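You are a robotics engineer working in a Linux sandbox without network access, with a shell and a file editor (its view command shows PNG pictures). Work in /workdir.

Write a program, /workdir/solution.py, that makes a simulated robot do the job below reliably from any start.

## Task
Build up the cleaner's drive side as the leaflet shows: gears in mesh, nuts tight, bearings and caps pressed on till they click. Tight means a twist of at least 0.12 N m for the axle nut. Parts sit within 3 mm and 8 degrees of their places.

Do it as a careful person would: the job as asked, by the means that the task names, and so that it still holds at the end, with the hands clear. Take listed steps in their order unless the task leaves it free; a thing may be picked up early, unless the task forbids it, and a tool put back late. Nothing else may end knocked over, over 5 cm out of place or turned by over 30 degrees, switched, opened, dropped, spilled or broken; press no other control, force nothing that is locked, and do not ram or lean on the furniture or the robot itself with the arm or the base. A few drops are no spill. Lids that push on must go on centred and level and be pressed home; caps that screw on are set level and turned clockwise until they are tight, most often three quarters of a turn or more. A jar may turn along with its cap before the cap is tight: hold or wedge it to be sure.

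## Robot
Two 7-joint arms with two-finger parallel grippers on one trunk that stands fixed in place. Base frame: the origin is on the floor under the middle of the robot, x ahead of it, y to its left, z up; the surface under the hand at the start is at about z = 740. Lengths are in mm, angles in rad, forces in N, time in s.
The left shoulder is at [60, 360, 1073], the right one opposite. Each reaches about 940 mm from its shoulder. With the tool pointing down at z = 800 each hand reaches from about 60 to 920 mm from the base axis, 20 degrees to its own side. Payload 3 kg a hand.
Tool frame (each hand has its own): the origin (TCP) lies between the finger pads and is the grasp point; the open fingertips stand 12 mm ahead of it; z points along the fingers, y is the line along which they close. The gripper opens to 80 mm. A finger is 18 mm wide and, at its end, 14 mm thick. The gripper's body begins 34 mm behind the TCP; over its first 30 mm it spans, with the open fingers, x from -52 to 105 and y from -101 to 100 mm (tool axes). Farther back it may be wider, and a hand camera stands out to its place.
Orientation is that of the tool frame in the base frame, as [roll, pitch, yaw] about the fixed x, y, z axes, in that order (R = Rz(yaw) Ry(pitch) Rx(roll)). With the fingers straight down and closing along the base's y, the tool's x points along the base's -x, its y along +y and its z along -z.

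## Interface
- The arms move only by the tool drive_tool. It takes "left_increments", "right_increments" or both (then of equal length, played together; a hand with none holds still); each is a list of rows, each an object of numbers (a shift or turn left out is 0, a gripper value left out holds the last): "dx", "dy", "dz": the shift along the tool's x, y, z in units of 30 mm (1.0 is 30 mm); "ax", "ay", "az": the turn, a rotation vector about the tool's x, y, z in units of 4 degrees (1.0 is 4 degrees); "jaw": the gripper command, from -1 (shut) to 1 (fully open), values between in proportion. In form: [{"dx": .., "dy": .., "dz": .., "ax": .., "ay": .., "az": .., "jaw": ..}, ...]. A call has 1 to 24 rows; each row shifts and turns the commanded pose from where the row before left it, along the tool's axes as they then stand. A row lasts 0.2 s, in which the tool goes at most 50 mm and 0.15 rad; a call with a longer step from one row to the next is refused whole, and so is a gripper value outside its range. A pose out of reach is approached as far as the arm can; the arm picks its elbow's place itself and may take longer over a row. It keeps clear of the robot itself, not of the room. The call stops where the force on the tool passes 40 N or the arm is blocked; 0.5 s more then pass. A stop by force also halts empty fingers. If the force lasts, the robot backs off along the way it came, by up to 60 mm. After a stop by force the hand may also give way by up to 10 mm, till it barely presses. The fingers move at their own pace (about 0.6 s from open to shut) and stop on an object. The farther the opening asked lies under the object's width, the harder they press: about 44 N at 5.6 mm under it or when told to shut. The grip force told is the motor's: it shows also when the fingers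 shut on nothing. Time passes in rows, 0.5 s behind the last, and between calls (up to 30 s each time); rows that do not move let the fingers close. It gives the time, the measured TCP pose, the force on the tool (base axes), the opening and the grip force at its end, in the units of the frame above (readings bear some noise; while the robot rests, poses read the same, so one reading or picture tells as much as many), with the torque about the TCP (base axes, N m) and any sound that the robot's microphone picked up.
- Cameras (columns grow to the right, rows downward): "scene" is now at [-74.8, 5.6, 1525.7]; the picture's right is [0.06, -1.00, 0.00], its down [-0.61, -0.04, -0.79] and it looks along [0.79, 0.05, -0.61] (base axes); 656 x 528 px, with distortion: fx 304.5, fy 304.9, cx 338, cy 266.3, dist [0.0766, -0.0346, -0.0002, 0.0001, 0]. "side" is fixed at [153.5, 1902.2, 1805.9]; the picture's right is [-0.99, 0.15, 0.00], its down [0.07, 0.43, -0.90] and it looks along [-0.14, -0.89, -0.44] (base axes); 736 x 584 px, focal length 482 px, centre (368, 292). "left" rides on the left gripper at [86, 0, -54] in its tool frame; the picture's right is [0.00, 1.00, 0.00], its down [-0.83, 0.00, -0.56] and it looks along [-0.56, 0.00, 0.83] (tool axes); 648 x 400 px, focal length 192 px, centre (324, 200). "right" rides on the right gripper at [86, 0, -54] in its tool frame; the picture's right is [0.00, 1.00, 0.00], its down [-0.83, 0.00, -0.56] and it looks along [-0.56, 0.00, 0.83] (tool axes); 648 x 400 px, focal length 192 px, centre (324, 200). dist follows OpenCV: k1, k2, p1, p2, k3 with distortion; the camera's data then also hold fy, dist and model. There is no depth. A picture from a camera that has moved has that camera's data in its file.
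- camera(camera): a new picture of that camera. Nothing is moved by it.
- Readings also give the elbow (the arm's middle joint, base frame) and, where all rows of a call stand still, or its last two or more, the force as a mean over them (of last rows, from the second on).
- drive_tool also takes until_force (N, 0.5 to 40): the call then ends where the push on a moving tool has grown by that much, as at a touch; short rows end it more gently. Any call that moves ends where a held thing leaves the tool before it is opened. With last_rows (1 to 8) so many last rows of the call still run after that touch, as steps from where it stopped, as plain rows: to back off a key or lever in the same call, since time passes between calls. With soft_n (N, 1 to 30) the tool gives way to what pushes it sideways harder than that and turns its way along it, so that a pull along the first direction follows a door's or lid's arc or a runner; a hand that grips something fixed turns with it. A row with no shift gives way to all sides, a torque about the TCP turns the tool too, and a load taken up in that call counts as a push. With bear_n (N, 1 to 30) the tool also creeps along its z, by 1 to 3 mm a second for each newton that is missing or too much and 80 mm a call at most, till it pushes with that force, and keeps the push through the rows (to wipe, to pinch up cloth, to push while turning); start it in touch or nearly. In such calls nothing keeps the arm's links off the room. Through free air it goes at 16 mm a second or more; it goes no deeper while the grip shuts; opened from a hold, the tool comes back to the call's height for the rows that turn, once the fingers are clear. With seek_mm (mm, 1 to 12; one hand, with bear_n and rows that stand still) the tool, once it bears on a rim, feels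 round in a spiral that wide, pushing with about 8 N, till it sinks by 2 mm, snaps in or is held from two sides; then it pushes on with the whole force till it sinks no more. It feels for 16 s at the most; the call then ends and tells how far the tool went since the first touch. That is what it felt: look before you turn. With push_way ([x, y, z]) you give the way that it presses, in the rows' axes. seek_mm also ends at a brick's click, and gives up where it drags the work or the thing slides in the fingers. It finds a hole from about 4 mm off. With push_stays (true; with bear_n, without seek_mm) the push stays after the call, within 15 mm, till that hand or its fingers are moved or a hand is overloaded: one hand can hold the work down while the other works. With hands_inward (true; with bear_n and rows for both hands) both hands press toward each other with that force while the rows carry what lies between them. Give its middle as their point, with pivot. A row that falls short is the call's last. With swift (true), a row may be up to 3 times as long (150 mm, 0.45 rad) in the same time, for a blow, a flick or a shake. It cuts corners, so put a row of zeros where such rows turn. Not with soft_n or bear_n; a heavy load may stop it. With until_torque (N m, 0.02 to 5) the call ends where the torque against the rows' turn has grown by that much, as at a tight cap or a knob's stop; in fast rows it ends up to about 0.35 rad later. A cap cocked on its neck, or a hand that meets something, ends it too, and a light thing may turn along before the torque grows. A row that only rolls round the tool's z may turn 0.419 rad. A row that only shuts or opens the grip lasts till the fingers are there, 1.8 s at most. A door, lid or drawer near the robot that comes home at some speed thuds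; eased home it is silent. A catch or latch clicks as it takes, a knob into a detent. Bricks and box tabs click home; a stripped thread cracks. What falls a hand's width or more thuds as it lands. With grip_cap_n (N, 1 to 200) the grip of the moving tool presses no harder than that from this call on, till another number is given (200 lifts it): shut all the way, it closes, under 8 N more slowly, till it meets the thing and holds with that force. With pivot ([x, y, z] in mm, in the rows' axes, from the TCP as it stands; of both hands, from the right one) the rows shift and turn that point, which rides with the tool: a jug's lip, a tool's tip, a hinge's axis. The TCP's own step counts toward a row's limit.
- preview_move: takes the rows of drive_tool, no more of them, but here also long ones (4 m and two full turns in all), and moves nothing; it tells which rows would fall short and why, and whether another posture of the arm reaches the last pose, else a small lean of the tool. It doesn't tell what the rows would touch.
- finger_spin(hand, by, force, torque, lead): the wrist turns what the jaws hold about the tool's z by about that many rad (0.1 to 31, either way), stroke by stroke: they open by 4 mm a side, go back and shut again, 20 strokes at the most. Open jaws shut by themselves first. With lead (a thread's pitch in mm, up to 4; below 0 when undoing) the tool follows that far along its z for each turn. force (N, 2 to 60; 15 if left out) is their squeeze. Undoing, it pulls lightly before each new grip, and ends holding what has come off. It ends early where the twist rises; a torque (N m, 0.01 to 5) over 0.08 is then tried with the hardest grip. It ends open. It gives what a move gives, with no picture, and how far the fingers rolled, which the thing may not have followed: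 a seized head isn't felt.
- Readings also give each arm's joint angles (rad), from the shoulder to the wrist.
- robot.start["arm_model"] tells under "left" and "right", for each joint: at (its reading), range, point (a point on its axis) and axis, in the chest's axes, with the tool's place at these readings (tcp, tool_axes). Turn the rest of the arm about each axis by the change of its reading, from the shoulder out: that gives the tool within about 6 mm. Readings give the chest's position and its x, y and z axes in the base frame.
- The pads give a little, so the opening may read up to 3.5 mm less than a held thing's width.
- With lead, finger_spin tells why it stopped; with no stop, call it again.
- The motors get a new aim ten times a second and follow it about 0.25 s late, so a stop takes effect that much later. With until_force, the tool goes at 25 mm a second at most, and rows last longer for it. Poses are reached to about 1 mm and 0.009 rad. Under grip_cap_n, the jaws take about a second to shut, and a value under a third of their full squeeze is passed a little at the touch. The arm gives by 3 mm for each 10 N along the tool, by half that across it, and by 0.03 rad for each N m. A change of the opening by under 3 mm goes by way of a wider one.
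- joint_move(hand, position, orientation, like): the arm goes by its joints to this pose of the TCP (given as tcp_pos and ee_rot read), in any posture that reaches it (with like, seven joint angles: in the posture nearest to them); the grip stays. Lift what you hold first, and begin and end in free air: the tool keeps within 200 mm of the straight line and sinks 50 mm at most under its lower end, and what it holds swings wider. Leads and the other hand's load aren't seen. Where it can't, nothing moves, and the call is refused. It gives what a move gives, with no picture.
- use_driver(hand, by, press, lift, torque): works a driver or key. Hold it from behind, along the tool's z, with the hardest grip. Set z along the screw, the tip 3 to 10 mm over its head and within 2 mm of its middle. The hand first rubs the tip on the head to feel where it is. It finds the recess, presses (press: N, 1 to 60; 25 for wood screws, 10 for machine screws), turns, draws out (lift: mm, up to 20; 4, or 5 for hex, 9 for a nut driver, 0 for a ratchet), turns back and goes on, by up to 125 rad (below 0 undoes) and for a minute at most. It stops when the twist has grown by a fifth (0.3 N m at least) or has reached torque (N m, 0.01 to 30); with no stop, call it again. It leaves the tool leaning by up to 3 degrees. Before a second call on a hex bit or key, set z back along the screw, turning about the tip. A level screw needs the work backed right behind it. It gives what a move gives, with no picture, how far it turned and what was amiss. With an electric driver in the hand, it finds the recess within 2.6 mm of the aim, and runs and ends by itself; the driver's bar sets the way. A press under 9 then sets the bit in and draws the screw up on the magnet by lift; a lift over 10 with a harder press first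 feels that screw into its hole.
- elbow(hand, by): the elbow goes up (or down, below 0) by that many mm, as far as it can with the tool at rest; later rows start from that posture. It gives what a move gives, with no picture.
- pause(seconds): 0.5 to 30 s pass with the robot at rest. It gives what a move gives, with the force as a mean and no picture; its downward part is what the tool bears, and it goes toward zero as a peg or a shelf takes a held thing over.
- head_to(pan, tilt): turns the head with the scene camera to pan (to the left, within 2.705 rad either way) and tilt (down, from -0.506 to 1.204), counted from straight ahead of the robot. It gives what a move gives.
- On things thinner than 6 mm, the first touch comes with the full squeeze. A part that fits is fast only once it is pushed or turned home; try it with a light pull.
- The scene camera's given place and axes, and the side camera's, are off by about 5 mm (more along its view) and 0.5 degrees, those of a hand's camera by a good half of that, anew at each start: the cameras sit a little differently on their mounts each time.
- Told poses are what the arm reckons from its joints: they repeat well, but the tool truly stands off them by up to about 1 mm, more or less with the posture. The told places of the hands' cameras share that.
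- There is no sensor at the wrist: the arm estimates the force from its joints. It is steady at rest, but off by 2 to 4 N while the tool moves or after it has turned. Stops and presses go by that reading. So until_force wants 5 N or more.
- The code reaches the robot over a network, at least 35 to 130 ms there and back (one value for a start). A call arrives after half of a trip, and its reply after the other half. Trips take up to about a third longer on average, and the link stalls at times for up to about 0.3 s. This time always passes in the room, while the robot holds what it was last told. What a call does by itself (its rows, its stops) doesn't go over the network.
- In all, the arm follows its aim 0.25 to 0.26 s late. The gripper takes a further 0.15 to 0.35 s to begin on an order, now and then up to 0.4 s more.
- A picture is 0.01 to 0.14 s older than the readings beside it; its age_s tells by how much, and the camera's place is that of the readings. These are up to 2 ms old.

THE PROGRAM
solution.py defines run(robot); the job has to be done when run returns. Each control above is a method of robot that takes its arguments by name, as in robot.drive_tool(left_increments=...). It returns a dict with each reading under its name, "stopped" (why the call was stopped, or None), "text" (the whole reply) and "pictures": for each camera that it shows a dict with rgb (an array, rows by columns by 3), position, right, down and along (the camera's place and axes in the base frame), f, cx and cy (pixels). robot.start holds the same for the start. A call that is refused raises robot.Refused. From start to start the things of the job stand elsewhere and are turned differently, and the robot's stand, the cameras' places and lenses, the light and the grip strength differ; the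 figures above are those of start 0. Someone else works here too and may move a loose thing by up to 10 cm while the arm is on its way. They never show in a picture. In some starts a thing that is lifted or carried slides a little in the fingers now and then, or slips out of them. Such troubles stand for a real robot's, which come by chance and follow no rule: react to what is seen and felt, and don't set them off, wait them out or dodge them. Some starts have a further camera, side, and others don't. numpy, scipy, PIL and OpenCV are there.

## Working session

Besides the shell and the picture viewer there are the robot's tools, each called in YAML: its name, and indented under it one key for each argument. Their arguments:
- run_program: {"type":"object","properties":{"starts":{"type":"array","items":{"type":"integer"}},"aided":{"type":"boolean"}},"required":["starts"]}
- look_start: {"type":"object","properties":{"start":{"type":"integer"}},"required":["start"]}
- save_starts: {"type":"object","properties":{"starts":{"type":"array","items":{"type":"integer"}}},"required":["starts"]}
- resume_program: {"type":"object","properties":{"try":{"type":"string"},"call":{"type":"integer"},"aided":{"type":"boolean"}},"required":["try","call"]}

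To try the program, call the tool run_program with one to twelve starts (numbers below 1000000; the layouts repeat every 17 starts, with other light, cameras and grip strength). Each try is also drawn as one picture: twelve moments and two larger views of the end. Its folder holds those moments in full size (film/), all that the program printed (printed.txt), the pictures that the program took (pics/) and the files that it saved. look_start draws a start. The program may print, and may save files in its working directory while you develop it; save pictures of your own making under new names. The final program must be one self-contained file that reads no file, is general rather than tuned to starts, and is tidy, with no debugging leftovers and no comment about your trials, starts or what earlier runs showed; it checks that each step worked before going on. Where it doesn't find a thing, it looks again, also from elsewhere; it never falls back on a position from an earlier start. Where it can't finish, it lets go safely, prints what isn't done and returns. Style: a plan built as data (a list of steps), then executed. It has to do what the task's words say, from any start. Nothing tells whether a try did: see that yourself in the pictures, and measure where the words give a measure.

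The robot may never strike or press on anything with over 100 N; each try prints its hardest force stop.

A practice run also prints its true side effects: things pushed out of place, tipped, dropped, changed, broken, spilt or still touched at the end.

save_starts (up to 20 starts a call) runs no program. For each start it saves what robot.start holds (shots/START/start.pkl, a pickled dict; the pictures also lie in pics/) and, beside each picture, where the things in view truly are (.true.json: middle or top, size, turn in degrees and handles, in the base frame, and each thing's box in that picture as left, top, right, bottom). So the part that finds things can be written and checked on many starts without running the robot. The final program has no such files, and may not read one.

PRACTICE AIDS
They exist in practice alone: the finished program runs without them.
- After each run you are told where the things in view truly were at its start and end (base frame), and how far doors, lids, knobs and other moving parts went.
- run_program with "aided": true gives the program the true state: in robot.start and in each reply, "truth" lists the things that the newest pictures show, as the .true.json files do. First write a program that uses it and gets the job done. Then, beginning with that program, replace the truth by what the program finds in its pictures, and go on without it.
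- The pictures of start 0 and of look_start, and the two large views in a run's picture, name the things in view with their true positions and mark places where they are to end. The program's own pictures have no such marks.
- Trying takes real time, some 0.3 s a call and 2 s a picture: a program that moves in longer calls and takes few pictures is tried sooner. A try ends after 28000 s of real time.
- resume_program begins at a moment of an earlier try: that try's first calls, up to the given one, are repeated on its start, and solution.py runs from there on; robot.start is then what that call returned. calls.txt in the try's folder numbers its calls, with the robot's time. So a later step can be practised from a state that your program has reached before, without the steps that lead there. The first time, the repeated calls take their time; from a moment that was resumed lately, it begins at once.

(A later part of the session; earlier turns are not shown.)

```bash
cd /workdir && cat src/c_vision.py
```

```text
# ------------------------------------------------------------------ pictures

FIELD = np.array([(470, -660), (1050, 660)])    # the corners of what the arms can reach of the table
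FIELD_CORE = grid(np.arange(600, 930, 5), np.arange(-420, 420, 5))


def camera_pose(picture):
    return rigid(picture['position'], np.array([picture[k] for k in ('right', 'down', 'along')]).T)


def sample(image, pixels, mode=cv2.INTER_LINEAR):
    return cv2.remap(image, pixels.astype(np.float32), None, mode)


def colours(tint):
    """For each colour, how surely a tint shows it."""
    red, yellow, light = np.moveaxis(tint, -1, 0)
    grey = ramp(red + yellow, -0.05, -0.2) * ramp(red, -0.42, -0.3) * ramp(yellow, -0.55, -0.42)
    return {
        'wood': ramp(abs(red), 0.16, 0.08) * ramp(abs(yellow - 0.02), 0.18, 0.1),
        'grey': grey,
        'white': grey * ramp(light, -0.3, -0.05),
        'brass': ramp(red, -0.3, -0.18) * ramp(red, 0.45, 0.3) * ramp(yellow + 0.5 * light.clip(0), 0.02, 0.2),
        'green': ramp(red, -0.2, -0.35) * ramp(yellow, -0.3, -0.15),
        'red': ramp(red - yellow, 0.2, 0.4) * ramp(red, 0.05, 0.2),
        'blue': ramp(red, -0.2, -0.32) * ramp(yellow, -0.33, -0.45),
    }


class View:
    """A hand camera's picture; its tint is its colour relative to the wood of the table."""

    def __init__(self, picture, told_mount, correction, opening, table):
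        self.told = camera_pose(picture)
        self.tool = self.told @ np.linalg.inv(told_mount)
        self.pose = self.told @ nudge(correction)
        self.f, self.centre = picture['f'], np.array([picture['cx'], picture['cy']]) - 0.5
        self.rgb = picture['rgb'].astype(np.float32)
        self.clear = np.ones(self.rgb.shape[:2], np.float32)
        self.hide(apply(self.tool, grid((-25, 25), (-105, 105), (-60, -32))))
        for side in (-1, 1):
            pad = grid((-11, 11), side * (opening / 2 + np.array([-1, 17])), (-8, 14))
            root = grid((-13, 13), side * (opening / 2 + np.array([2, 30])), (-36, -24))
            self.hide(apply(self.tool, np.vstack([pad, root])))
        log = np.log(self.rgb + 8)
        tint = np.dstack([log[..., 0] - log[..., 1], log[..., 1] - log[..., 2], log.mean(2)])
        pixels = self.project(at_height(FIELD_CORE, table))
        seen = sample(tint, pixels)[sample(self.clear, pixels) > 0.99]
        warm = seen[(seen[:, 0] > 0) & (seen[:, 0] < 0.35) & (seen[:, 1] < 0.6) & (seen[:, :2].sum(1) > 0.2)]
        self.tint = tint - np.median(warm if len(warm) else tint.reshape(-1, 3), 0)

    @property
    def eye(self):
        return self.pose[:3, 3]

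    def hide(self, body):
        """Marks what lies behind a convex body, given by points, as not to be seen."""
        pixels = self.project(body.reshape(-1, 3))
        cv2.fillConvexPoly(self.clear, cv2.convexHull(pixels.round().astype(np.int32)), 0)

    def without(self, bodies):
        view = copy.copy(self)
        view.clear = self.clear.copy()
        for body in bodies:
            view.hide(body)
        return view

    def project(self, points, pose=None):
        pose = self.pose if pose is None else pose
        local = (points - pose[:3, 3]) @ pose[:3, :3]
        return self.centre + self.f * local[..., :2] / np.maximum(local[..., 2:], 1)


# ------------------------------------------------------------------ fitting shapes to edges

@dataclass
class Edges:
    points: np.ndarray
    tangents: np.ndarray    # counter-clockwise round the thing, as the camera sees it
    blue: np.ndarray        # which of them have blue on their inside and none on their outside

    def moved(self, matrix):
        return Edges(apply(matrix, self.points), self.tangents @ matrix[:3, :3].T, self.blue)


def make_edges(points, tangents, blue=False):
    points = np.reshape(points, (-1, 3))
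    return Edges(points, np.reshape(tangents, (-1, 3)), np.full(len(points), blue))


def join_edges(pieces):
    return Edges(*(np.concatenate([getattr(p, key) for p in pieces]) for key in ('points', 'tangents', 'blue')))


def ring_edges(radius, z, centre=(0, 0), arc=(0, 2 * math.pi)):
    angles = np.linspace(*arc, max(12, round(min(radius, 20) * (arc[1] - arc[0]) / 2)), endpoint=False)
    return make_edges(at_height(centre + radius * unit(angles), z), at_height(unit(angles + math.pi / 2), 0))


def flank_edges(place, radius, foot, top, eye):
    """The two sides of an upright cylinder."""
    toward = eye[:2] - place
    bearing, aside = math.atan2(toward[1], toward[0]), math.acos(radius / max(length(toward), radius))
    rows = [(side, z) for side in (1, -1) for z in np.arange(foot + 2, top - 1, 3)]
    return make_edges([(*(place + radius * unit(bearing + side * aside)), z) for side, z in rows],
                      [(0, 0, -side) for side, z in rows])


def line_edges(a, b, z, trim, blue=False):
    along = (b - a) / length(b - a)
    steps = np.arange(trim, length(b - a) - trim + 0.1, 3)[:, None]
    return make_edges(at_height(a + steps * along, z), np.tile([*along, 0], (len(steps), 1)), blue)


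def sides(outline):
    return zip(outline, np.roll(outline, -1, 0))


def frame_edges(eye, covered=()):
    """The frame's silhouette against the table, and the studs at all places that aren't covered."""
    pieces = []
    for a, b in sides(FRAME_OUTLINE):
        outward = (b - a)[::-1] * (1, -1) / length(b - a)
        slant = (a - eye[:2]) @ outward / eye[2]
        if a[1] == b[1] and slant * (RIB_TOP - PLATE_TOP) > RIB_INSET:
            pieces.append(line_edges(a - RIB_INSET * outward, b - RIB_INSET * outward, RIB_TOP, 9, True))
        else:
            pieces.append(line_edges(a, b, PLATE_TOP if slant > 0 else PLATE_FOOT, 9, True))
    for place, radius, foot, top in STUDS:
        if place not in covered:
            pieces.append(ring_edges(radius, top, place))
            if length(eye[:2] - place) > 0.25 * eye[2]:
                pieces.append(flank_edges(np.array(place), radius, foot, top, eye))
    return join_edges(pieces)


def part_edges(name):
    kind = KINDS[name]
    pieces = [ring_edges(*ring) for ring in kind.rings]
    if name == 'cover':
        pieces += [line_edges(a, b, kind.face, 2) for a, b in sides(COVER_OUTLINE)]
        pieces += [line_edges(a, b, kind.height, 2) for a, b in sides(COVER_HANDLE)]
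        for side, out in ((1, 0), (-1, math.pi)):
            pieces += [ring_edges(COVER_EAR_RADIUS, kind.face, (side * COVER_EAR, 0), (out - 2.2, out + 2.2)),
                       ring_edges(COVER_HOLE_RADIUS, kind.face, (side * COVER_EAR, 0))]
    return join_edges(pieces)


def edge_pixels(view, pose, edges):
    """Where the edge points are in a picture, and their normals there."""
    pixels = view.project(edges.points, pose)
    along = view.project(edges.points + 0.1 * edges.tangents, pose) - pixels
    return pixels, along[:, ::-1] * (-1, 1) / (length(along)[:, None] + 1e-9)


def find_edges(view, pose, edges, reach):
    """Looks across each edge point for the edge: its pixel, its normal, whether seen and found."""
    pixels, normals = edge_pixels(view, pose, edges)
    steps = np.arange(-reach - 2, reach + 2.01, 0.25)
    lines = pixels[:, None] + steps[:, None] * normals[:, None]
    slope = 4 * gaussian_filter1d(sample(view.rgb, lines, cv2.INTER_CUBIC), 2, axis=1, order=1)
    strength = np.where(edges.blue[:, None], slope[..., 0] - slope[..., 2], length(slope))
    peaks = (strength > np.roll(strength, 1, 1)) & (strength >= np.roll(strength, -1, 1)) & (abs(steps) <= reach)
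    best = np.argmax(peaks * strength * np.exp(-0.5 * (steps / reach) ** 2), 1).clip(1, len(steps) - 2)
    before, peak, after = (strength[np.arange(len(best)), best + i] for i in (-1, 0, 1))
    found = peaks[np.arange(len(best)), best] & (peak > np.where(edges.blue, 7, 4))
    offset = steps[best] + found * 0.125 * (before - after) / np.minimum(before - 2 * peak + after, -1e-6)
    seen = sample(view.clear, lines[:, ::4]).min(1) > 0.99
    return pixels + offset[:, None] * normals, normals, seen, seen & found


def fit(model, spread, reaches):
    """Moves a model onto the edges of the pictures, looking for them ever nearer by.

    model(values) lists (view, camera pose, edges); the values start at zero, and spread is how far
    each may be off.  Returns the values and the share of visible edge points that agree with them.
    """
    spread = np.array(spread, float)
    values = np.zeros(len(spread))
    for reach in reaches:
        marks = [find_edges(*entry, reach) for entry in model(values)]
        seen, found = (np.concatenate([mark[i] for mark in marks]) for i in (2, 3))

        def misses(trial):
            return np.concatenate([((view.project(edges.points, pose) - mark[0]) * mark[1]).sum(1)
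                                   for (view, pose, edges), mark in zip(model(trial), marks)])[found]

        miss = misses(values)
        slopes = np.column_stack([(misses(values + step) - miss) * 1e4 for step in np.diag(spread) * 1e-4])
        change = np.zeros(len(values))
        for _ in range(6):
            weights = 2 / (1 + ((miss + slopes @ change) / (reach / 2.5)) ** 2) ** 2
            change = np.linalg.solve(slopes.T @ (slopes * weights[:, None]) + np.eye(len(values)),
                                     -values / spread - slopes.T @ (weights * miss))
        values = values + change * spread
    return values, np.sum(abs(miss + slopes @ change) < 0.8) / max(seen.sum(), 12)


def fit_shape(view, edges, placement, spread, reaches):
    """Fits a rigid shape; returns its placement and how well it agrees."""
    values, agree = fit(lambda v: [(view, view.pose, edges.moved(placement @ nudge(v)))], spread, reaches)
    return placement @ nudge(values), agree


def sag_of(view, name, placement):
    """How far a part in the fingers is seen to have slid down from its placement."""
    kind, pieces = KINDS[name], [part_edges(name)]
    if kind.zones and not kind.teeth:
        toward = eye_in(placement, view)
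        pieces.append(ring_edges(kind.rings[0][0], 0, arc=math.atan2(toward[1], toward[0]) + np.array([-0.9, 0.9])))

    def sharpness(sag):
        pixels, normals = edge_pixels(view, view.pose, join_edges(pieces).moved(placement @ rigid((0, 0, -sag))))
        pairs = pixels[:, None] + np.array([[-0.8], [0.8]]) * normals[:, None]
        weights = abs(normals[:, 1]) * (sample(view.clear, pairs).min(1) > 0.99)
        return weights @ np.tanh(4 * length(np.diff(sample(view.tint, pairs), axis=1)[:, 0])) / max(weights.sum(), 5)

    return max(np.arange(-2, 10, 0.25), key=sharpness)


def eye_in(placement, view):
    return apply(np.linalg.inv(placement), view.eye)


def fit_camera(views, frame):
    """The camera's offset from its told place and the frame's placement, from views all round."""
    shapes = [frame_edges(eye_in(frame, view)) for view in views]

    def model(values):
        return [(view, view.told @ nudge(values[:6]), shape.moved(frame @ nudge(values[6:])))
                for view, shape in zip(views, shapes)]

    values, agree = fit(model, (3, 3, 6, 0.01, 0.01, 0.01, 8, 8, 0.05, 0.001, 0.001, 0.05), (9, 6, 4, 2.5, 2, 2))
    return values[:6], frame @ nudge(values[6:]), agree


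def fit_fingers(views):
    """How far the middle between the open fingers lies beside the told TCP, along their line."""
    views = [view.without([]) for view in views]
    for view in views:
        view.clear[:] = 1

    def model(values):
        pads = [make_edges([(x, values[0] + side * (40 + values[1]), z) for x, z in line], [along] * len(line))
                for side in (-1, 1) for line, along in (([(x, 12) for x in range(-6, 7, 2)], (1, 0, 0)),
                                                        ([(-9, z) for z in range(-6, 10, 2)], (0, 0, 1)))]
        return [(view, view.pose, join_edges(pads).moved(view.tool)) for view in views]

    print('  fingers', fit(model, (1.5, 2), (5, 3, 2))) #D
    return fit(model, (1.5, 2), (5, 3, 2))[0][0]


# ------------------------------------------------------------------ finding things on the table

@dataclass(eq=False)
class Part:
    name: str
    xy: np.ndarray
    yaw: float = 0.0
    score: float = 0.0

    def __post_init__(self):
        self.kind = KINDS.get(self.name)

    def clashes(self, other):
        """Whether the two are too near each other to be both there."""
        return length(self.xy - other.xy) < max(self.kind.core + other.kind.core, 20 * (self.name == other.name))


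class TopView:
    """Pictures redrawn as seen from straight above, true to scale at one height."""

    def __init__(self, views, area, z, scale=1):
        self.scale = scale
        self.xy = grid(*(np.arange(low, high, scale) for low, high in np.transpose(area)))
        self.tint = np.zeros((*self.xy.shape[:2], 3), np.float32)
        self.quality = np.zeros(self.xy.shape[:2], np.float32)
        points = at_height(self.xy, z).astype(np.float32)
        for view in views:
            pixels = view.project(points, view.pose.astype(np.float32))
            steepness = (view.eye[2] - z) / length(points - view.eye.astype(np.float32))
            quality = steepness * (sample(view.clear, pixels) > 0.99)
            better = quality > self.quality
            self.tint[better], self.quality[better] = sample(view.tint, pixels)[better], quality[better]
        self.seen = self.quality > 0.55
        self.colours = colours(self.tint)
        smooth = cv2.GaussianBlur(self.tint, (0, 0), 0.6)
        gradient = np.gradient(smooth, axis=0) + 1j * np.gradient(smooth, axis=1)
        self.grain = (gradient ** 2).sum(2) / ((abs(gradient) ** 2).sum(2) + (0.06 * scale) ** 2)

    def offsets(self, radius):
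        steps = np.arange(-math.ceil(radius / self.scale), math.ceil(radius / self.scale) + 1) * self.scale
        return grid(steps, steps)

    def total(self, image, kernel):
        """The sum of the image under the kernel, set at each place in turn; what is unseen counts 0."""
        return cv2.filter2D((image * self.seen).astype(np.float32), -1, kernel.astype(np.float32),
                            borderType=cv2.BORDER_CONSTANT)

    def share(self, colour, zone):
        return self.total(self.colours[colour], zone / zone.sum())

    def looks(self, inner, outer, look):
        """How much the ring round each place has a colour, is plain or round, or has so many teeth."""
        offsets = self.offsets(outer + 1) @ (1, 1j)
        zone = ramp(abs(offsets), inner - 0.5, inner + 0.5) * ramp(abs(offsets), outer + 0.5, outer - 0.5)
        if look in self.colours:
            return self.share(look, zone)
        if look == 'plain':
            return self.total(1 - abs(self.grain) ** 2, zone / zone.sum())
        wave = zone / zone.sum() * np.exp(1j * (2 if look == 'round' else look) * np.angle(offsets))
        if look == 'round':
            return self.total(self.grain.real, wave.real) + self.total(self.grain.imag, wave.imag)
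        return np.tanh(length(np.dstack([self.total(self.tint[..., i], part) for i in range(3)
                                         for part in (wave.real, wave.imag)])) / 0.06)


def find_round(top, name):
    score = np.prod([top.looks(*zone).clip(0) for zone in KINDS[name].zones], 0) ** 0.5
    peaks = np.argwhere((score == maximum_filter(score, 15)) & (score > 0.15))
    return [Part(name, top.xy[i, j], 0.0, score[i, j]) for i, j in peaks]


def find_blue(top, name, outside, radius, turns):
    """The best match for a blue shape on wood; outside(points) is the distance from its outline."""
    best = Part(name, top.xy[0, 0])
    for yaw in np.linspace(0, math.pi, turns, endpoint=False):
        distance = outside(top.offsets(radius + 16) @ turn_z(yaw)[:2, :2])
        score = top.share('blue', distance < 0) * top.share('wood', (distance > 2) & (distance < 14))
        i, j = np.unravel_index(score.argmax(), score.shape)
        if score[i, j] > best.score:
            best = Part(name, top.xy[i, j], yaw, score[i, j])
    return best


def find_parts(views, area, table):
    """The parts that stand on the table within the area; where two kinds match, the better one."""
    tops = {face: TopView(views, area, table + face) for face in {kind.face for kind in KINDS.values()}}
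    found = [part for name, kind in KINDS.items() if kind.zones for part in find_round(tops[kind.face], name)]
    found.append(find_blue(TopView(views, area, table + KINDS['cover'].face, 2), 'cover', outside_cover, 54, 24))
    parts = []
    for part in sorted(found, key=lambda p: -p.score):
        if part.score > (0.6 if part.name in ('cover', 'large gear') else 0.4) and not any(map(part.clashes, parts)):
            parts.append(part)
    return parts


def pattern_yaw(view, placement, radii, z, fold, look):
    """The yaw of a pattern that is repeated fold times round a part; look(tint) is high on it."""
    angles = np.linspace(0, 2 * math.pi, 360, endpoint=False)
    points = at_height(np.multiply.outer(np.linspace(*radii, 5), unit(angles)), z)
    pixels = view.project(apply(placement, points))
    seen = sample(view.clear, pixels) > 0.99
    values = look(sample(view.tint, pixels))
    wave = np.sum((values - np.sum(values * seen) / max(seen.sum(), 1)) * seen * np.exp(1j * fold * angles))
    print('   pattern', fold, round(math.degrees(wrap(yaw_of(placement) + np.angle(wave) / fold, 2 * math.pi / fold)), 1), round(abs(wave) / max(seen.sum(), 1), 3)) #D
    return yaw_of(placement) + np.angle(wave) / fold


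def pin_down(view, part, table):
    """Gives a part that was found its exact place and turn, from a view from close above."""
    kind = part.kind
    placement, agree = fit_shape(view, part_edges(part.name), standing(part.xy, table, part.yaw),
                                 (2, 2, 0.05, 0.001, 0.001, 0.1 if part.name == 'cover' else 1e-4), (4, 2.5, 2))
    print('  pinned', part.name, placement[:2, 3], placement[:2, 3] - part.xy, round(agree, 2)) #D
    part.xy, part.yaw = placement[:2, 3], yaw_of(placement)
    if part.name == 'wheel':
        part.yaw = pattern_yaw(view, placement, (24, 36), 31, 8, lambda tint: tint[..., 2])
    elif kind.teeth:
        colour = kind.zones[1][2]
        part.yaw = pattern_yaw(view, placement, (kind.radius - 4.5, kind.radius - 1.5), kind.face, kind.teeth,
                               lambda tint: colours(tint)[colour])
    if part.name == 'pinion':
        corner = pattern_yaw(view, placement, (4, 5.2), kind.face, 6, lambda tint: -tint[..., 2])
        part.yaw += math.pi / 6 * round((corner - part.yaw) / (math.pi / 6))
    return part
```

```bash
cd /workdir && cat src/d_hand.py src/e_place.py
```

```text
# ------------------------------------------------------------------ the hands

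TABLE_GUESS = 740
TIP, TIP_AT_TOUCH = 12, 12.5    # from the TCP to the fingertips
CRUISE = 100                # height of the empty hand's TCP over the table, clear of all parts
WRIST_BACK, WRIST_ASIDE = 207, 88
EASY_STRETCH, FULL_STRETCH = 700, 716
WOUND, UNWIND_HEIGHT = 0.55, 170
TRIM = 0.6                  # the share of a miss that the next move makes up for


class Trouble(Exception):
    """Something did not go as planned, and is to be tried again."""


class Missing(Trouble):
    """A part has got away."""


class FrameLost(Trouble):
    """The frame is not where it was thought to be."""


def box_points(x, y, z):
    """Points on the sides and the leading face of a box, given by its spans in the tool's axes."""
    points = grid(*(np.linspace(a, b, math.ceil(abs(b - a) / step) + 1) for (a, b), step in zip((x, y, z), (6, 6, 12))))
    return np.vstack([face.reshape(-1, 3) for face in
                      (points[[0, -1]], points[:, [0, -1]], points[1:-1, 1:-1, :1])])


HAND_BODY = np.vstack([box_points((-23, 23), (-101, 101), (-34, -58)), box_points((-52, -22), (-19, 19), (-46, -70)),
                       box_points((75, 105), (-22, 22), (-48, -72)), box_points((-48, 48), (-48, 48), (-95, -107))])


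def hand_points(opening):
    fingers = [box_points((-half, half), (side * opening / 2, side * (opening / 2 + thick)), (z, z))
               for z, half, thick in ((12, 9, 14), (4, 9, 14), (-4, 9.5, 16), (-12, 10, 19), (-20, 11, 23), (-28, 12, 27))
               for side in (-1, 1)]
    return np.vstack([HAND_BODY, *fingers])


def tip_depth(pitch):
    """How far the fingers' lowest corner lies under the TCP."""
    return TIP * math.cos(pitch) + 9 * abs(math.sin(pitch))


def tool_placement(pose):
    return rigid(pose[:3], tool_axes(pose))


def poses_between(start, goal, step, turn=0.13):
    change = goal - start
    count = max(1, math.ceil(length(change[:3]) / step), math.ceil(length(change[3:]) / turn))
    return [start + change * (i + 1) / count for i in range(count)]


def with_z(pose, z):
    return np.array([*pose[:2], z, *pose[3:]])


@dataclass
class Load:
    part: Part
    placement: np.ndarray   # of the part's foot, in the tool's axes
    width: float
    pitch: float            # of the hand, when the part is level


class Hand:
    def __init__(self, robot, side):
        self.robot, self.side = robot, side
        self.sign = 1 if side == 'left' else -1
        arm = robot.start['arm_model'][side]
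        self.shoulder = np.add(arm['point'][0], robot.start['chest position'])
        self.yaw_range = np.sort(self.sign * np.array(arm['range'][6])) + (0.2, -0.2)
        self.rest = np.array([480, self.sign * 430, 1020, 0, 0.0])
        self.table, self.load = TABLE_GUESS, None
        self.correction = np.zeros(6)       # of the camera's told place
        self.middle = np.zeros(3)           # the point between the fingers, in the tool's told axes
        self.clicked = False
        self.read(robot.start)
        self.settle()
        self.told_mount = np.linalg.inv(self.tool) @ camera_pose(robot.start['pictures'][side])

    def read(self, reply):
        self.reply = reply
        axes = Rotation.from_euler('xyz', reply[self.side + '_ee_rot']).as_matrix()
        self.tool = rigid(reply[self.side + '_tcp_pos'], axes)
        self.width = reply[self.side + '_width']
        self.joints = reply[self.side + '_joint angles']
        self.clicked |= bool(re.search('heard:.*(snap|click)', reply['text']))
        if self.load and self.width < self.load.width - 4:
            name, self.load = self.load.part.name, None
            raise Missing(f'the {name} slipped from the fingers')
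        return reply

    @property
    def position(self):
        return self.tool[:3, 3]

    def settle(self):
        """Takes the pose that is measured as the one that is commanded."""
        x, y, z = self.tool[:3, :3].T
        yaw = self.heading(self.position) + self.sign * self.joints[6]
        yaw += wrap(math.atan2(-y[0], y[1]) - yaw)
        self.pose, self.aim = np.array([*self.position, yaw, math.atan2(-x[2], -z[2])]), self.tool

    def heading(self, xy):
        return math.atan2(xy[1] - self.shoulder[1], xy[0] - self.shoulder[0])

    def stretch(self, pose):
        """The distance from the shoulder to the wrist."""
        along = tool_axes(pose)[:, 2]
        span = pose[:3] - WRIST_BACK * along - self.shoulder
        return math.hypot(span @ along, length(np.cross(span, along)) - WRIST_ASIDE)

    def reaches(self, pose, stretch=EASY_STRETCH):
        turn = pose[3] - self.heading(pose)
        leans_outward = abs(pose[4]) < 0.1 or math.cos(turn) * np.sign(pose[4]) > 0.75
        return leans_outward and self.yaw_range[0] <= turn <= self.yaw_range[1] and self.stretch(pose) <= stretch

    def spare_reach(self, xy):
        """How much farther out than this the hand could go with its fingers straight down on the table."""
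        drop = self.shoulder[2] - (self.table + TIP + WRIST_BACK)
        return math.sqrt(EASY_STRETCH ** 2 - drop ** 2) + WRIST_ASIDE - length(xy - self.shoulder[:2])

    def yaws(self, xy, first=0.0, period=math.pi / 18):
        """The yaws first + k * period to which the wrist can turn at a place."""
        low, high = np.add(self.yaw_range, self.heading(xy))
        return np.arange(low + (first - low) % period, high, period)

    def within_reach(self, pose, stretch=EASY_STRETCH):
        """The pose, drawn toward the shoulder as far as need be."""
        pose = np.array(pose, float)
        while self.stretch(pose) > stretch:
            pose[:2] -= 2 * unit(self.heading(pose))
        return pose

    def points(self, opening=None):
        """Points on the hand and on what it holds, in the tool's axes."""
        points = hand_points(self.width if opening is None else opening)
        if self.load:
            points = np.vstack([points, apply(self.load.placement, self.load.part.kind.hull)])
        return points

    def centred(self, pose):
        """The pose that brings the point between the fingers where this one has the TCP."""
        return np.array([*(pose[:3] - tool_axes(pose) @ self.middle), *pose[3:]])

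    def load_bodies(self):
        return [apply(self.tool @ self.load.placement, self.load.part.kind.hull)] if self.load else []

    def pose_with_load_at(self, point, yaw):
        pose = np.array([0, 0, 0, yaw, self.load.pitch])
        pose[:3] = point - tool_axes(pose) @ self.load.placement[:3, 3]
        return pose

    def command(self, control, exact=False, **arguments):
        """Calls a control; unless it is exact and runs to its end, the hand goes on from where it is found."""
        try:
            reply = control(**arguments)
        except self.robot.Refused as refusal:
            self.settle()
            raise Trouble(f'a move was refused ({refusal})') from refusal
        print('   ', self.side[0], reply['clock'], np.subtract(reply[self.side + '_tcp_pos'], (0, 0, self.table)), np.degrees(self.pose[3:]).round(1), 'q', np.round(reply[self.side + '_joint angles'], 1), 'f', reply[self.side + '_wrist_force'], 'w', reply[self.side + '_width'], {k: v for k, v in arguments.items() if 'incr' not in k} or '', extra(reply)) #D
        try:
            return self.read(reply)
        finally:
            if reply['stopped'] or not exact:
                self.settle()

    def drive(self, rows, **options):
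        return self.command(self.robot.drive_tool, 'bear_n' not in options, **{self.side + '_increments': rows}, **options)

    def unwind(self):
        """If the arm has drifted far from the posture with its elbow upright, brings it back there."""
        if abs(self.joints[2]) < WOUND:
            return
        self.move(self.within_reach(with_z(self.pose, max(self.pose[2], self.table + UNWIND_HEIGHT))))
        heading = self.heading(self.pose)
        posture = [-self.sign * heading, 0.3, 0, 2, 0, 0.9, self.sign * (self.pose[3] - heading)]
        self.command(self.robot.joint_move, hand=self.side, position=self.position.tolist(),
                     orientation=self.reply[self.side + '_ee_rot'], like=[float(angle) for angle in posture])

    def follow(self, poses, jaw=None, **options):
        """Goes through the poses; tells whether it got to the last without being stopped."""
        for first in range(0, len(poses), 24):
            rows = []
            for pose in poses[first:first + 24]:
                change = np.linalg.inv(self.aim) @ tool_placement(pose)
                values = [*change[:3, 3] / 30, *Rotation.from_matrix(change[:3, :3]).as_rotvec(degrees=True) / 4]
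                rows.append(dict(zip(('dx', 'dy', 'dz', 'ax', 'ay', 'az'), map(float, values))))
                self.aim, self.pose = tool_placement(pose), pose
            if jaw is not None:
                rows[0]['jaw'] = float(min(jaw, 80) / 40 - 1)
            if self.drive(rows, **options)['stopped']:
                return False
        return True

    def go(self, poses, jaw=None):
        """Goes through free air; where it ends beside its goal, it makes up for that once."""
        goal = poses[-1]
        for _ in range(2):
            if not self.follow([*poses, goal], jaw):
                break
            miss = np.linalg.inv(self.aim) @ self.tool
            if length(miss[:3, 3]) < 3.5:
                self.aim = self.aim @ nudge(TRIM * np.append(miss[:3, 3], Rotation.from_matrix(miss[:3, :3]).as_rotvec()))
                return
            self.settle()
            poses = poses_between(self.pose, goal, 20)
        raise Trouble(f'the {self.side} hand was held up on its way')

    def move(self, goal, step=40, jaw=None):
        self.go(poses_between(self.pose, np.array(goal, float), step), jaw)

    def rise(self, by, step=20):
        self.move(with_z(self.pose, self.position[2] + by), step)

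    def lower(self, z, force, step=3):
        """Goes straight down to z, or till it feels the force; tells how far it stays over z."""
        self.follow(poses_between(self.pose, with_z(self.pose, z), step), until_force=force)
        return self.position[2] - z

    def line_up(self, point, target):
        """Brings a point that is given in the tool's axes as exactly over the target as the arm can."""
        for _ in range(5):
            if abs(target - apply(self.tool, point)[:2]).max() < 0.55:
                break
            self.move([*(target - (self.tool[:3, :3] @ point)[:2]), *self.pose[2:]])
        print('  lined up', target - apply(self.tool, point)[:2]) #D

    def jaw(self, opening):
        self.drive([{'jaw': float(min(opening, 80) / 40 - 1)}])

    def release(self, by=7):
        self.load = None
        self.jaw(self.width + by)

    def look(self):
        picture = self.robot.camera(camera=self.side)['pictures'][self.side]
        keep(self, picture) #D
        return View(picture, self.told_mount, self.correction, self.width, self.table)


# ------------------------------------------------------------------ what is known of the table

ROOM = 12                   # a gap that is wide enough not to mind
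BACK_LEAN = 0.2             # what stands behind the parts leans back at least this much


class Workplace:
    """The frame, the parts that lie loose and those that are fitted, and the room between them."""

    def __init__(self):
        self.table = TABLE_GUESS
        self.frame = None
        self.loose, self.fitted = [], []
        self.back = None        # (y, x) of the line behind which the table isn't free
        self.extent = None      # outline round all things as they first stood: surely on the table

    def on_frame(self, place):
        return apply(self.frame, np.array([*place, 0]))[:2]

    def in_frame(self, xy, frame=None):
        frame = self.frame if frame is None else frame
        return (xy - frame[:2, 3]) @ frame[:2, :2]

    def seat(self, step):
        return self.frame @ standing(step.place, step.seat, step.turn)

    def stand(self, part):
        return standing(part.xy, self.table, part.yaw)

    def fitted_bodies(self):
        return [apply(self.seat(step), KINDS[step.name].hull) for step in self.fitted]

    def frame_corners(self):
        return apply(self.frame, at_height(FRAME_OUTLINE, 0))[:, :2]

    def mark_extent(self):
        points = np.vstack([self.frame_corners(), *(apply(self.stand(p), p.kind.hull)[:, :2] for p in self.loose)])
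        self.extent = points[ConvexHull(points).vertices]

    def mark_back(self, top):
        """Behind where the table's wood can be seen, something else stands."""
        ys, xs = top.xy[0, :, 1], ((top.share('wood', np.ones((3, 15))) > 0.7) * top.xy[..., 0]).max(0) + top.scale
        for x, y, _, radius in self.cylinders():
            xs = np.where(abs(ys - y) < radius + 30, np.maximum(xs, x + radius + ROOM), xs)
        self.back = ys, xs

    def note(self, parts):
        """Takes parts that were just seen in place of those that were thought to be there."""
        parts = [p for p in parts if outside_frame(self.in_frame(p.xy)) > p.kind.core - 4]
        self.loose = parts + [old for old in self.loose if not any(old.clashes(part) for part in parts)]

    def cylinders(self, ignore=None):
        """Everything that stands up, as rows of (x, y, top, radius)."""
        rows = [(*self.on_frame(place), self.table + top, radius) for place, radius, _, top in STUDS]
        things = [(self.stand(part), part.kind) for part in self.loose if part is not ignore]
        things += [(self.seat(step), KINDS[step.name]) for step in self.fitted]
        return np.vstack([rows, *(np.column_stack([apply(placement, kind.cylinders[:, :3]), kind.cylinders[:, 3]])
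                                  for placement, kind in things)])

    def surroundings(self, points, cylinders):
        """For each point and obstacle: how far it is beside it, and how far over it."""
        middle = points[:, :2].mean(0)
        near = cylinders[length(cylinders[:, :2] - middle) - cylinders[:, 3]
                         < length(points[:, :2] - middle).max() + ROOM]
        uv = self.in_frame(points[:, :2])
        plate = self.table + np.where(abs(uv[:, 1]) > RIB_INSIDE, RIB_TOP, PLATE_TOP)
        beside = np.column_stack([cdist(points[:, :2], near[:, :2]) - near[:, 3], outside_frame(uv)])
        return beside, np.column_stack([points[:, 2:] - near[:, 2], points[:, 2] - plate])

    def crowding(self, pose, tool_points, cylinders):
        """A cost for how near a hand at this pose comes to things; infinite where it touches."""
        points = apply(tool_placement(pose), tool_points)
        heights = points[:, 2] - self.table
        behind = np.interp(points[:, 1], *self.back) + BACK_LEAN * heights - points[:, 0]
        gaps = np.append(np.maximum(*self.surroundings(points, cylinders)).min(0), behind.min())
        return np.sum((ROOM - gaps).clip(0) ** 2) if min(gaps.min(), heights.min()) > 0.8 else math.inf

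    def clear_height(self, poses, tool_points):
        """The lowest z at which a hand passes over everything on its way through the poses."""
        cylinders, lowest = self.cylinders(), []
        for pose in poses:
            points = apply(tool_placement(with_z(pose, 0)), tool_points)
            beside, over = self.surroundings(points, cylinders)
            lowest.append(max((-over * (beside < ROOM)).max(), self.table - points[:, 2].min()))
        return max(lowest) + ROOM

    def free_spots(self, part, keep_clear=(), mind_parts=True):
        """Places for the part on the table, and the room round it at each.

        Each function in keep_clear tells how far spots are from a further area that is to stay free.
        """
        spots = grid(*(np.arange(low, high, 10) for low, high in FIELD.T)).reshape(-1, 2)
        spots = spots[outside_by(self.extent, spots) < -part.kind.radius]
        gaps = [outside_frame(self.in_frame(spots)), np.interp(spots[:, 1], *self.back) - spots[:, 0],
                *(distance(spots) for distance in keep_clear)]
        if mind_parts:
            cylinders = self.cylinders(part)
            gaps.append((cdist(spots, cylinders[:, :2]) - cylinders[:, 3]).min(1))
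        room = np.min(gaps, 0) - part.kind.radius
        return spots[room > ROOM + 4], room[room > ROOM + 4]

    def off_track(self, track, xy):
        """How far the points stay from the frame on its way through these placements."""
        return np.min([outside_frame(self.in_frame(xy, frame)) for frame in track], 0)

    def in_the_way(self, track):
        xy, radii = np.array([p.xy for p in self.loose]), np.array([p.kind.radius for p in self.loose])
        too_near = self.off_track(track, xy) < np.minimum(radii + ROOM, outside_frame(self.in_frame(xy)) - 2)
        return list(itertools.compress(self.loose, too_near))

    def track(self, shift, turn, steps=8):
        """The frame's placements while it is shifted and turned evenly."""
        return [standing(self.frame[:2, 3] + share * shift, self.table, yaw_of(self.frame) + share * turn)
                for share in np.linspace(0, 1, steps + 1)[1:]]
```

```bash
cd /workdir && cat src/f_handling.py
```

```text
# ------------------------------------------------------------------ looking, fetching and making room

SURVEY_SPOTS = (560, 400), (790, 400), (770, 120), (560, 120)   # of the left hand; the right one's mirror them
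SURVEY_HEIGHT, SURVEY_PITCH = 190, -0.42
LOOK_ASIDE, LOOK_OVER = 55, 90      # where the TCP is when the camera looks down on a point
PITCHES = np.radians([0, 8, -8, 16, -16, 24, -24, -30, -35, -40, -44, -48])
FINGER_ROOM = 11                    # how much wider than a part the fingers open to take it


class Handler:
    """Finds the things on the table and moves them about."""

    def __init__(self, robot):
        self.hands = Hand(robot, 'left'), Hand(robot, 'right')
        self.place = Workplace()
        self.survey_offsets = itertools.cycle([(0, 0), (20, -40), (30, 60), (-30, -70)])

    # -------- moving through free air

    def travel(self, hand, goal, jaw=None):
        """Goes up as far as need be, over to the goal and straight down to it."""
        for other in self.hands:
            if other is not hand:
                self.park(other)
        self.fly(hand, goal, jaw)

    def fly(self, hand, goal, jaw=None):
        if not hand.load:
            hand.unwind()
        limit = max(EASY_STRETCH, hand.stretch(hand.pose), hand.stretch(goal))
        z = 0
        if self.place.frame is not None:
            way = [hand.within_reach(pose, limit) for pose in poses_between(hand.pose, goal, 10, 0.06)]
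            z = self.place.clear_height([hand.pose, *way], np.vstack([hand.points(), hand.points(jaw)]))
        up, over = with_z(hand.pose, max(z, hand.pose[2])), with_z(goal, max(z, goal[2]))
        across = [hand.within_reach(pose, limit) for pose in poses_between(up, over, 22 if hand.load else 35)]
        hand.go([*poses_between(hand.pose, up, 30), up, *across, over, *poses_between(over, goal, 25)], jaw)

    def park(self, hand):
        if length(hand.pose - hand.rest) > 5:
            self.fly(hand, hand.rest)

    def best_pose(self, hand, poses, opening, ignore=None, extra=lambda pose: 0):
        """The pose with the most room and the least strain, after its cost."""
        points, cylinders = hand_points(opening), self.place.cylinders(ignore)
        slack = 2.5 if hand.load else 0     # a load is set down by feel
        options = [(self.place.crowding(with_z(pose, pose[2] + slack), points, cylinders) + extra(pose) + 200 * abs(pose[4])
                    + 10 * max(0, hand.stretch(pose) - EASY_STRETCH) + 3 * abs(pose[3] - hand.pose[3]), pose)
                   for pose in poses if hand.reaches(pose, FULL_STRETCH)]
        return min(options, key=lambda option: option[0], default=(math.inf, None))

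    # -------- looking

    def poor_view(self, hand, pose):
        """A cost for a pose from whose yaw the camera can't be brought over its place."""
        return max(0, -hand.spare_reach(pose[:2] + LOOK_ASIDE * unit(pose[3])))

    def look_at(self, hand, xy, height, yaw, jaw=None):
        """Looks down on a point; if that is far out, the hand leans toward it."""
        pose = np.array([*(xy + LOOK_ASIDE * unit(yaw)), self.place.table + height + LOOK_OVER, yaw, 0])
        if hand.load:
            pose[2] += hand.load.placement[2, 3] - 50
            pose[2] = max(pose[2], self.place.clear_height([hand.within_reach(pose)], hand.points()))
        while hand.stretch(pose) > EASY_STRETCH and math.cos(yaw - hand.heading(xy)) < -0.7 and pose[4] > SURVEY_PITCH:
            pose[4] -= 0.07
        self.travel(hand, hand.within_reach(pose), jaw)
        return hand.look()

    def survey_views(self):
        """Views of the whole table, from somewhat other places each time."""
        views, aside = {}, next(self.survey_offsets)
        for hand in self.hands:
            views[hand] = []
            for spot in SURVEY_SPOTS:
                xy = np.add(spot, aside) * (1, hand.sign)
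                yaw = hand.heading(xy) - hand.sign * math.pi
                self.travel(hand, hand.within_reach([*xy, self.place.table + SURVEY_HEIGHT, yaw, SURVEY_PITCH]), 80)
                views[hand].append(hand.look())
        return views

    def take_stock(self, views):
        """Lists the loose parts anew from views of the whole table."""
        place = self.place
        views = [view.without(place.fitted_bodies()) for own in views.values() for view in own]
        place.loose = []
        place.note(find_parts(views, FIELD, place.table))
        place.mark_back(TopView(views, FIELD, place.table, 4))
        print('  stock', [(p.name, *p.xy.round().tolist(), round(float(p.score), 2)) for p in place.loose]) #D

    def get_bearings(self):
        """Finds the frame, the table's height, the cameras' true places and the parts."""
        place = self.place
        views = self.survey_views()
        self.seek_frame(views)
        self.take_stock(views)
        place.mark_extent()
        place.table = place.frame[2, 3] = np.mean([self.touch_table(hand) for hand in self.hands])
        for hand in self.hands:
            hand.table = place.table
            self.calibrate(hand, views[hand])
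        self.take_stock(views)
        place.mark_extent()

    def touch_table(self, hand):
        probe = Part('cap', hand.position[:2])
        spots, room = self.place.free_spots(probe)
        spot = spots[np.argmax(np.minimum(room, 50) + 0.01 * np.minimum(hand.spare_reach(spots), 120)
                               - 100 * (hand.spare_reach(spots) < 30))]
        poses = [np.array([*spot, self.place.table + TIP + 2, yaw, 0]) for yaw in hand.yaws(spot)]
        cost, pose = self.best_pose(hand, poses, 0)
        if cost == math.inf:
            raise Trouble('there is no room to touch the table')
        hand.jaw(0)
        self.travel(hand, with_z(pose, pose[2] + 20))
        hand.lower(pose[2] - 25, 6, 1)
        height = hand.position[2] - TIP_AT_TOUCH
        print('  table', hand.side, height) #D
        hand.rise(30)
        return height

    def calibrate(self, hand, survey):
        """Looks at the frame from all round to learn its place, the camera's and the fingers'."""
        place, views = self.place, survey[2:]
        near_first = sorted(ROLLER_PINS, key=lambda pin: -hand.spare_reach(place.on_frame(pin)))
        for share, turn, height in ((0.8, 1, 40), (0.1, 0.55, 70), (0.6, 0, 70), (0.2, -0.45, 40), (0, 1, 30)):
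            xy = place.on_frame(np.multiply(near_first[0], share))
            views.append(self.look_at(hand, xy, height, hand.heading(xy) - hand.sign * turn * math.pi, 80))
        fits = [fit_camera(views, place.frame @ standing((0, 0), 0, turn)) for turn in (0, math.pi)]
        correction, frame, agree = max(fits, key=lambda result: result[2])
        print('  calibrated', hand.side, [round(f[2], 2) for f in fits], correction[:3], np.degrees(correction[3:]), frame[:3, 3], math.degrees(yaw_of(frame))) #D
        if agree < 0.6:
            raise Trouble('the frame was not made out')
        hand.correction, place.frame = correction, standing(frame[:2, 3], place.table, yaw_of(frame))
        for view in survey + views:
            view.pose = view.told @ nudge(correction)
        hand.middle[1] = fit_fingers(views)

    def fit_frame(self, hand, view):
        """Corrects the frame's place from a view."""
        place = self.place
        view = view.without(place.fitted_bodies() + hand.load_bodies())
        edges = frame_edges(eye_in(place.frame, view), {step.place for step in place.fitted})
        for u, v, turn in sorted(grid((0, -12, 12), (0, -10, 10), (0, -0.09, 0.09, -0.18, 0.18)).reshape(-1, 3),
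                                 key=lambda guess: length(guess * (1, 1, 100))):
            frame, agree = fit_shape(view, edges, place.frame @ standing((u, v), 0, turn),
                                     (6, 6, 0.3, 0.001, 0.001, 0.05), (12, 8, 5, 3, 2, 2))
            print('  frame', frame[:3, 3], round(math.degrees(yaw_of(frame)), 2), 'moved', frame[:2, 3] - place.frame[:2, 3], round(agree, 2)) #D
            if agree > 0.6:
                place.frame = standing(frame[:2, 3], place.table, yaw_of(frame))
                return
        raise FrameLost('the frame is not where it was')

    def seek_frame(self, views):
        """Finds the frame roughly in views of the whole table; it keeps the nearer of its two directions."""
        place = self.place
        found = find_blue(TopView(sum(views.values(), []), FIELD, place.table + PLATE_TOP, 4), 'frame', outside_frame, 185, 60)
        print('  frame sought', found.xy, math.degrees(found.yaw), found.score) #D
        if found.score < (0.2 if place.fitted else 0.5):
            raise FrameLost('the frame is not to be seen')
        yaw = 0 if place.frame is None else yaw_of(place.frame)
        place.frame = standing(found.xy, place.table, yaw + wrap(found.yaw - yaw, math.pi))

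    def refind_frame(self):
        views = self.survey_views()
        self.seek_frame(views)
        middle = self.place.on_frame(SHAFT)
        hand = max(self.hands, key=lambda hand: hand.spare_reach(middle))
        self.fit_frame(hand, self.look_at(hand, middle, 90, hand.heading(middle) - hand.sign * math.pi))
        self.take_stock(views)

    def examine(self, hand, part, yaw):
        """Looks at a part from close by; returns it with its exact place and turn."""
        place = self.place
        view = self.look_at(hand, part.xy, part.kind.face, yaw).without(place.fitted_bodies())
        place.loose.remove(part)
        found = find_parts([view], part.xy + np.array([(-130, -130), (130, 130)]), place.table)
        place.note([new for new in found if not any(new.name == old.name and new.clashes(old) for old in place.loose)])
        same = [new for new in place.loose if new.name == part.name and length(new.xy - part.xy) < 25]
        print('  seen', [(p.name, *p.xy.round().tolist(), round(float(p.score), 2)) for p in found]) #D
        if not same:
            raise Trouble(f'the {part.name} is not where it was')
        return pin_down(view, same[0], place.table)

    # -------- taking and putting down

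    def grip_poses(self, hand, part, exact):
        """Poses in which the fingers can shut on a part; exact ones are upright and fit its teeth."""
        kind = part.kind
        if exact and part.name == 'cover':
            yaws = hand.yaws(part.xy, part.yaw, math.pi)
        elif exact and kind.teeth and part.name != 'wheel':
            yaws = hand.yaws(part.xy, part.yaw + math.pi / kind.teeth, 2 * math.pi / kind.teeth)
        else:
            yaws = hand.yaws(part.xy, part.yaw)
        return [hand.centred(np.array([*(part.xy - 3 * math.sin(pitch) * unit(yaw)),
                                       self.place.table + kind.grip_low + tip_depth(pitch), yaw, pitch]))
                for pitch in PITCHES[:1 if exact else None] for yaw in yaws]

    def best_grip(self, hand, part, exact):
        def extra(pose):
            askew = abs(wrap(pose[3] - part.yaw, math.pi / 2)) if part.name == 'cover' else 0
            return self.poor_view(hand, pose) + 200 * askew

        return self.best_pose(hand, self.grip_poses(hand, part, exact), opening_for(part, exact), part, extra)

    def pick(self, hand, part, exact):
        place = self.place
        cost, pose = self.best_grip(hand, part, exact)
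        if cost < math.inf:
            part = self.examine(hand, part, pose[3])
            cost, pose = self.best_grip(hand, part, exact)
        print('  pick', part.name, hand.side, part.xy, round(math.degrees(part.yaw), 1), 'cost', cost) #D
        if cost == math.inf:
            raise Trouble(f'there is no room to take the {part.name}')
        over = part.kind.height - part.kind.grip_low + 6
        self.travel(hand, with_z(pose, pose[2] + over), opening_for(part, exact))
        if hand.lower(pose[2], 10, 4) > 2:
            raise Trouble(f'the fingers met something on their way to the {part.name}')
        hand.jaw(0)
        if not part.kind.grip_width - 3.5 < hand.width < opening_for(part, exact) - FINGER_ROOM + 3:
            raise Trouble(f'the fingers did not get hold of the {part.name}')
        placement = np.linalg.inv(hand.tool) @ place.stand(part)
        print('  gripped', placement[:3, 3], hand.width) #D
        placement[1, 3] = hand.middle[1]
        hand.load = Load(part, placement, hand.width, pose[4])
        place.loose.remove(part)
        hand.rise(over)

    def put_down(self, hand, taker, keep_clear=()):
        """Sets what the hand holds on a free spot that the taker reaches with upright fingers."""
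        place, part = self.place, hand.load.part
        spots, room = place.free_spots(part, keep_clear)
        costs = (length(spots - hand.position[:2]) + 10 * (35 - room).clip(0) + 20 * (20 - taker.spare_reach(spots)).clip(0)
                 + 2000 * (taker.spare_reach(spots) < 0) + 50 * (-hand.spare_reach(spots)).clip(0))
        options = [(cost + extra, pose) for extra, spot in zip(np.sort(costs)[:60:3], spots[np.argsort(costs)][:60:3])
                   for cost, pose in [self.best_pose(hand, [hand.pose_with_load_at((*spot, place.table), yaw)
                                                            for yaw in hand.yaws(spot, hand.pose[3], math.pi / 9)],
                                                     hand.width + 8)]]
        cost, pose = min(options, key=lambda option: option[0], default=(math.inf, None))
        if cost == math.inf:
            raise Trouble(f'there is no room to put the {part.name} down')
        self.travel(hand, with_z(pose, pose[2] + 12))
        hand.lower(pose[2] - 0.5, 7, 2)
        placement = hand.tool @ hand.load.placement
        place.loose.append(Part(part.name, placement[:2, 3], yaw_of(placement), part.score))
        hand.release()
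        hand.rise(part.kind.height - part.kind.grip_low + 8)

    def able_hand(self, part):
        """The hand that can best take a part in some way, if one can."""
        costs = {hand: self.best_grip(hand, part, False)[0] - 0.1 * hand.spare_reach(part.xy) for hand in self.hands}
        return min((hand for hand in costs if costs[hand] < math.inf), key=costs.get, default=None)

    def shift(self, part, taker=None, keep_clear=()):
        """Moves a part to where the taker can get it, or just out of the way; or first what hinders that."""
        if len(keep_clear) > 5:
            raise Trouble(f'there is no room to move the {part.name}')
        hand = self.able_hand(part)
        if not hand:
            others = sorted((p for p in self.place.loose if p is not part), key=lambda p: length(p.xy - part.xy) - p.kind.radius)
            others = [other for other in others[:4] if self.able_hand(other)]
            if not others:
                raise Trouble(f'there is no room to take the {part.name}')
            other = next((other for other in others if self.frees(other, part)), others[0])
            self.shift(other, None, (*keep_clear, lambda spots: length(spots - part.xy) - 100))
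            return
        spot, blockers = self.landing(part, (hand, taker or hand), keep_clear)
        if blockers:
            self.shift(blockers[0], None, (*keep_clear, lambda spots: length(spots - spot) - part.kind.radius - ROOM))
        else:
            self.pick(hand, part, False)
            self.put_down(hand, taker or hand, keep_clear)

    def landing(self, part, hands, keep_clear):
        """The spot for a part, within reach of these hands, on which the fewest others stand; and those."""
        spots, _ = self.place.free_spots(part, keep_clear, mind_parts=False)
        spots = spots[np.min([hand.spare_reach(spots) for hand in hands], 0) > 0]
        if not len(spots):
            raise Trouble(f'there is no room to put the {part.name} down')
        others = [other for other in self.place.loose if other is not part]
        blocked = np.reshape([length(spots - other.xy) < other.kind.radius + part.kind.radius + ROOM + 5 for other in others],
                             (-1, len(spots)))
        best = np.argmin(np.array([100 + other.kind.radius for other in others]) @ blocked)
        return spots[best], list(itertools.compress(others, blocked[:, best]))

    def frees(self, other, part):
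        """Whether the part could be taken if the other one were gone."""
        self.place.loose.remove(other)
        hand = self.able_hand(part)
        self.place.loose.append(other)
        return hand is not None

    # -------- bringing the frame within reach

    def frame_spare(self, frame):
        """How much reach is left at the frame's hardest place."""
        spots = apply(frame, at_height(np.array([step.place for step in PLAN], float), 0))[:, :2]
        return np.max([hand.spare_reach(spots) for hand in self.hands], 0).min()

    def frame_goal(self):
        """The shift and turn that bring all the frame within reach with the least work."""
        place, options = self.place, []
        for x, y, turn in grid(np.arange(-200, 41, 10), np.arange(-160, 161, 20), np.radians(np.arange(-90, 91, 10))).reshape(-1, 3):
            shift = np.array([x, y])
            end = place.track(shift, turn, 1)[0]
            if self.frame_spare(end) > 8 and outside_by(place.extent, apply(end, at_height(FRAME_OUTLINE, 0))[:, :2]).max() < 10:
                options.append((length(shift) + 200 * abs(turn), shift, turn))
        if not options:
            raise Trouble('there is no place for the frame within reach')
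        options = sorted(options, key=lambda option: option[0])[:300]
        return min(options, key=lambda o: o[0] + 50 * len(place.in_the_way(place.track(*o[1:]))))[1:]

    def bring_frame(self):
        place = self.place
        if self.frame_spare(place.frame) > 0:
            return
        shift, turn = self.frame_goal()
        goal = place.track(shift, turn)[-1]
        print('  frame goal', shift, math.degrees(turn), [p.name for p in place.in_the_way(place.track(shift, turn))]) #D
        for _ in range(25):
            track = place.track(goal[:2, 3] - place.frame[:2, 3], wrap(yaw_of(goal) - yaw_of(place.frame)))
            if self.frame_spare(place.frame) > 0:
                return
            if in_the_way := place.in_the_way(track):
                self.shift(in_the_way[0], None, [lambda spots: place.off_track(track, spots)])
            else:
                self.slide_frame(goal)
        raise Trouble('the frame could not be brought within reach')

    def frame_holds(self, hand, shift, turn):
        """The ways to slide the frame, as (cost, width, poses): by a post and a pin, or less surely by a post."""
        place = self.place
        loose = place.cylinders()[len(STUDS):]
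        for post, pin in itertools.product(POSTS, (SMALL_PIN, LARGE_PIN, None)):
            centre, width = place.on_frame(post), 2 * POST_RADIUS
            if pin:
                span = place.on_frame(pin) - centre
                width = POST_RADIUS + length(span) + PIN_RADIUS
                centre += (width / 2 - POST_RADIUS) * span / length(span)
                yaws = hand.yaws(centre, math.atan2(span[0], -span[1]), math.pi)
                share = 1 / max(1, abs(turn) / 0.8)
                track = place.track(share * shift, share * turn)
            else:
                yaws, track = hand.yaws(centre), place.track(shift / max(1, length(shift) / 40), 0)
            motions = [frame @ np.linalg.inv(place.frame) for frame in track]

            def carried(pose, motion):
                return np.array([*apply(motion, pose[:3]), pose[3] + yaw_of(motion), pose[4]])

            poses = [hand.centred(np.array([*centre, place.table + BOSS_TOP + 2.5 + tip_depth(pitch), yaw, pitch]))
                     for pitch in PITCHES[:9] for yaw in yaws]
            points = hand_points(width + FINGER_ROOM)
            cost, pose = self.best_pose(hand, [pose for pose in poses if hand.reaches(carried(pose, motions[-1]))],
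                                        width + FINGER_ROOM,
                                        extra=lambda pose: place.crowding(carried(pose, motions[-1]), points, loose))
            if cost < math.inf:
                yield cost + (0 if pin else 1000), hand, width, [pose, *(carried(pose, motion) for motion in motions)]

    def slide_frame(self, goal):
        """Takes hold of the frame and slides it a stretch toward the goal."""
        place = self.place

        def best_hold(hands):
            shift, turn = goal[:2, 3] - place.frame[:2, 3], wrap(yaw_of(goal) - yaw_of(place.frame))
            holds = [hold for hand in hands for hold in self.frame_holds(hand, shift, turn)]
            print('  holds', [(round(h[0]), h[1].side, round(h[2]), np.degrees(h[3][0][3:]).round().tolist()) for h in holds], shift, math.degrees(turn)) #D
            if not holds:
                raise Trouble('there is no room to take hold of the frame')
            return min(holds, key=lambda hold: hold[0])[1:]

        hand, width, poses = best_hold(self.hands)
        self.fit_frame(hand, self.look_at(hand, poses[0][:2], 60, poses[0][3]))
        hand, width, poses = best_hold([hand])
        self.travel(hand, with_z(poses[0], poses[0][2] + 36), width + FINGER_ROOM)
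        if hand.lower(poses[0][2], 10, 4) > 2:
            raise Trouble('the fingers met something on their way to the frame')
        hand.jaw(0)
        if abs(hand.width - width) > 4:
            raise Trouble('the fingers did not get hold of the frame')
        before = hand.tool
        hand.follow([pose for a, b in zip(poses, poses[1:]) for pose in poses_between(a, b, 7, 0.035)])
        frame = hand.tool @ np.linalg.inv(before) @ place.frame
        place.frame = standing(frame[:2, 3], place.table, yaw_of(frame))
        hand.release(FINGER_ROOM)
        hand.rise(45)
        self.fit_frame(hand, self.look_at(hand, hand.pose[:2], 70, hand.pose[3]))


def opening_for(part, exact):
    across = 35 if part.name == 'cover' and not exact else part.kind.grip_width
    return across + FINGER_ROOM
```

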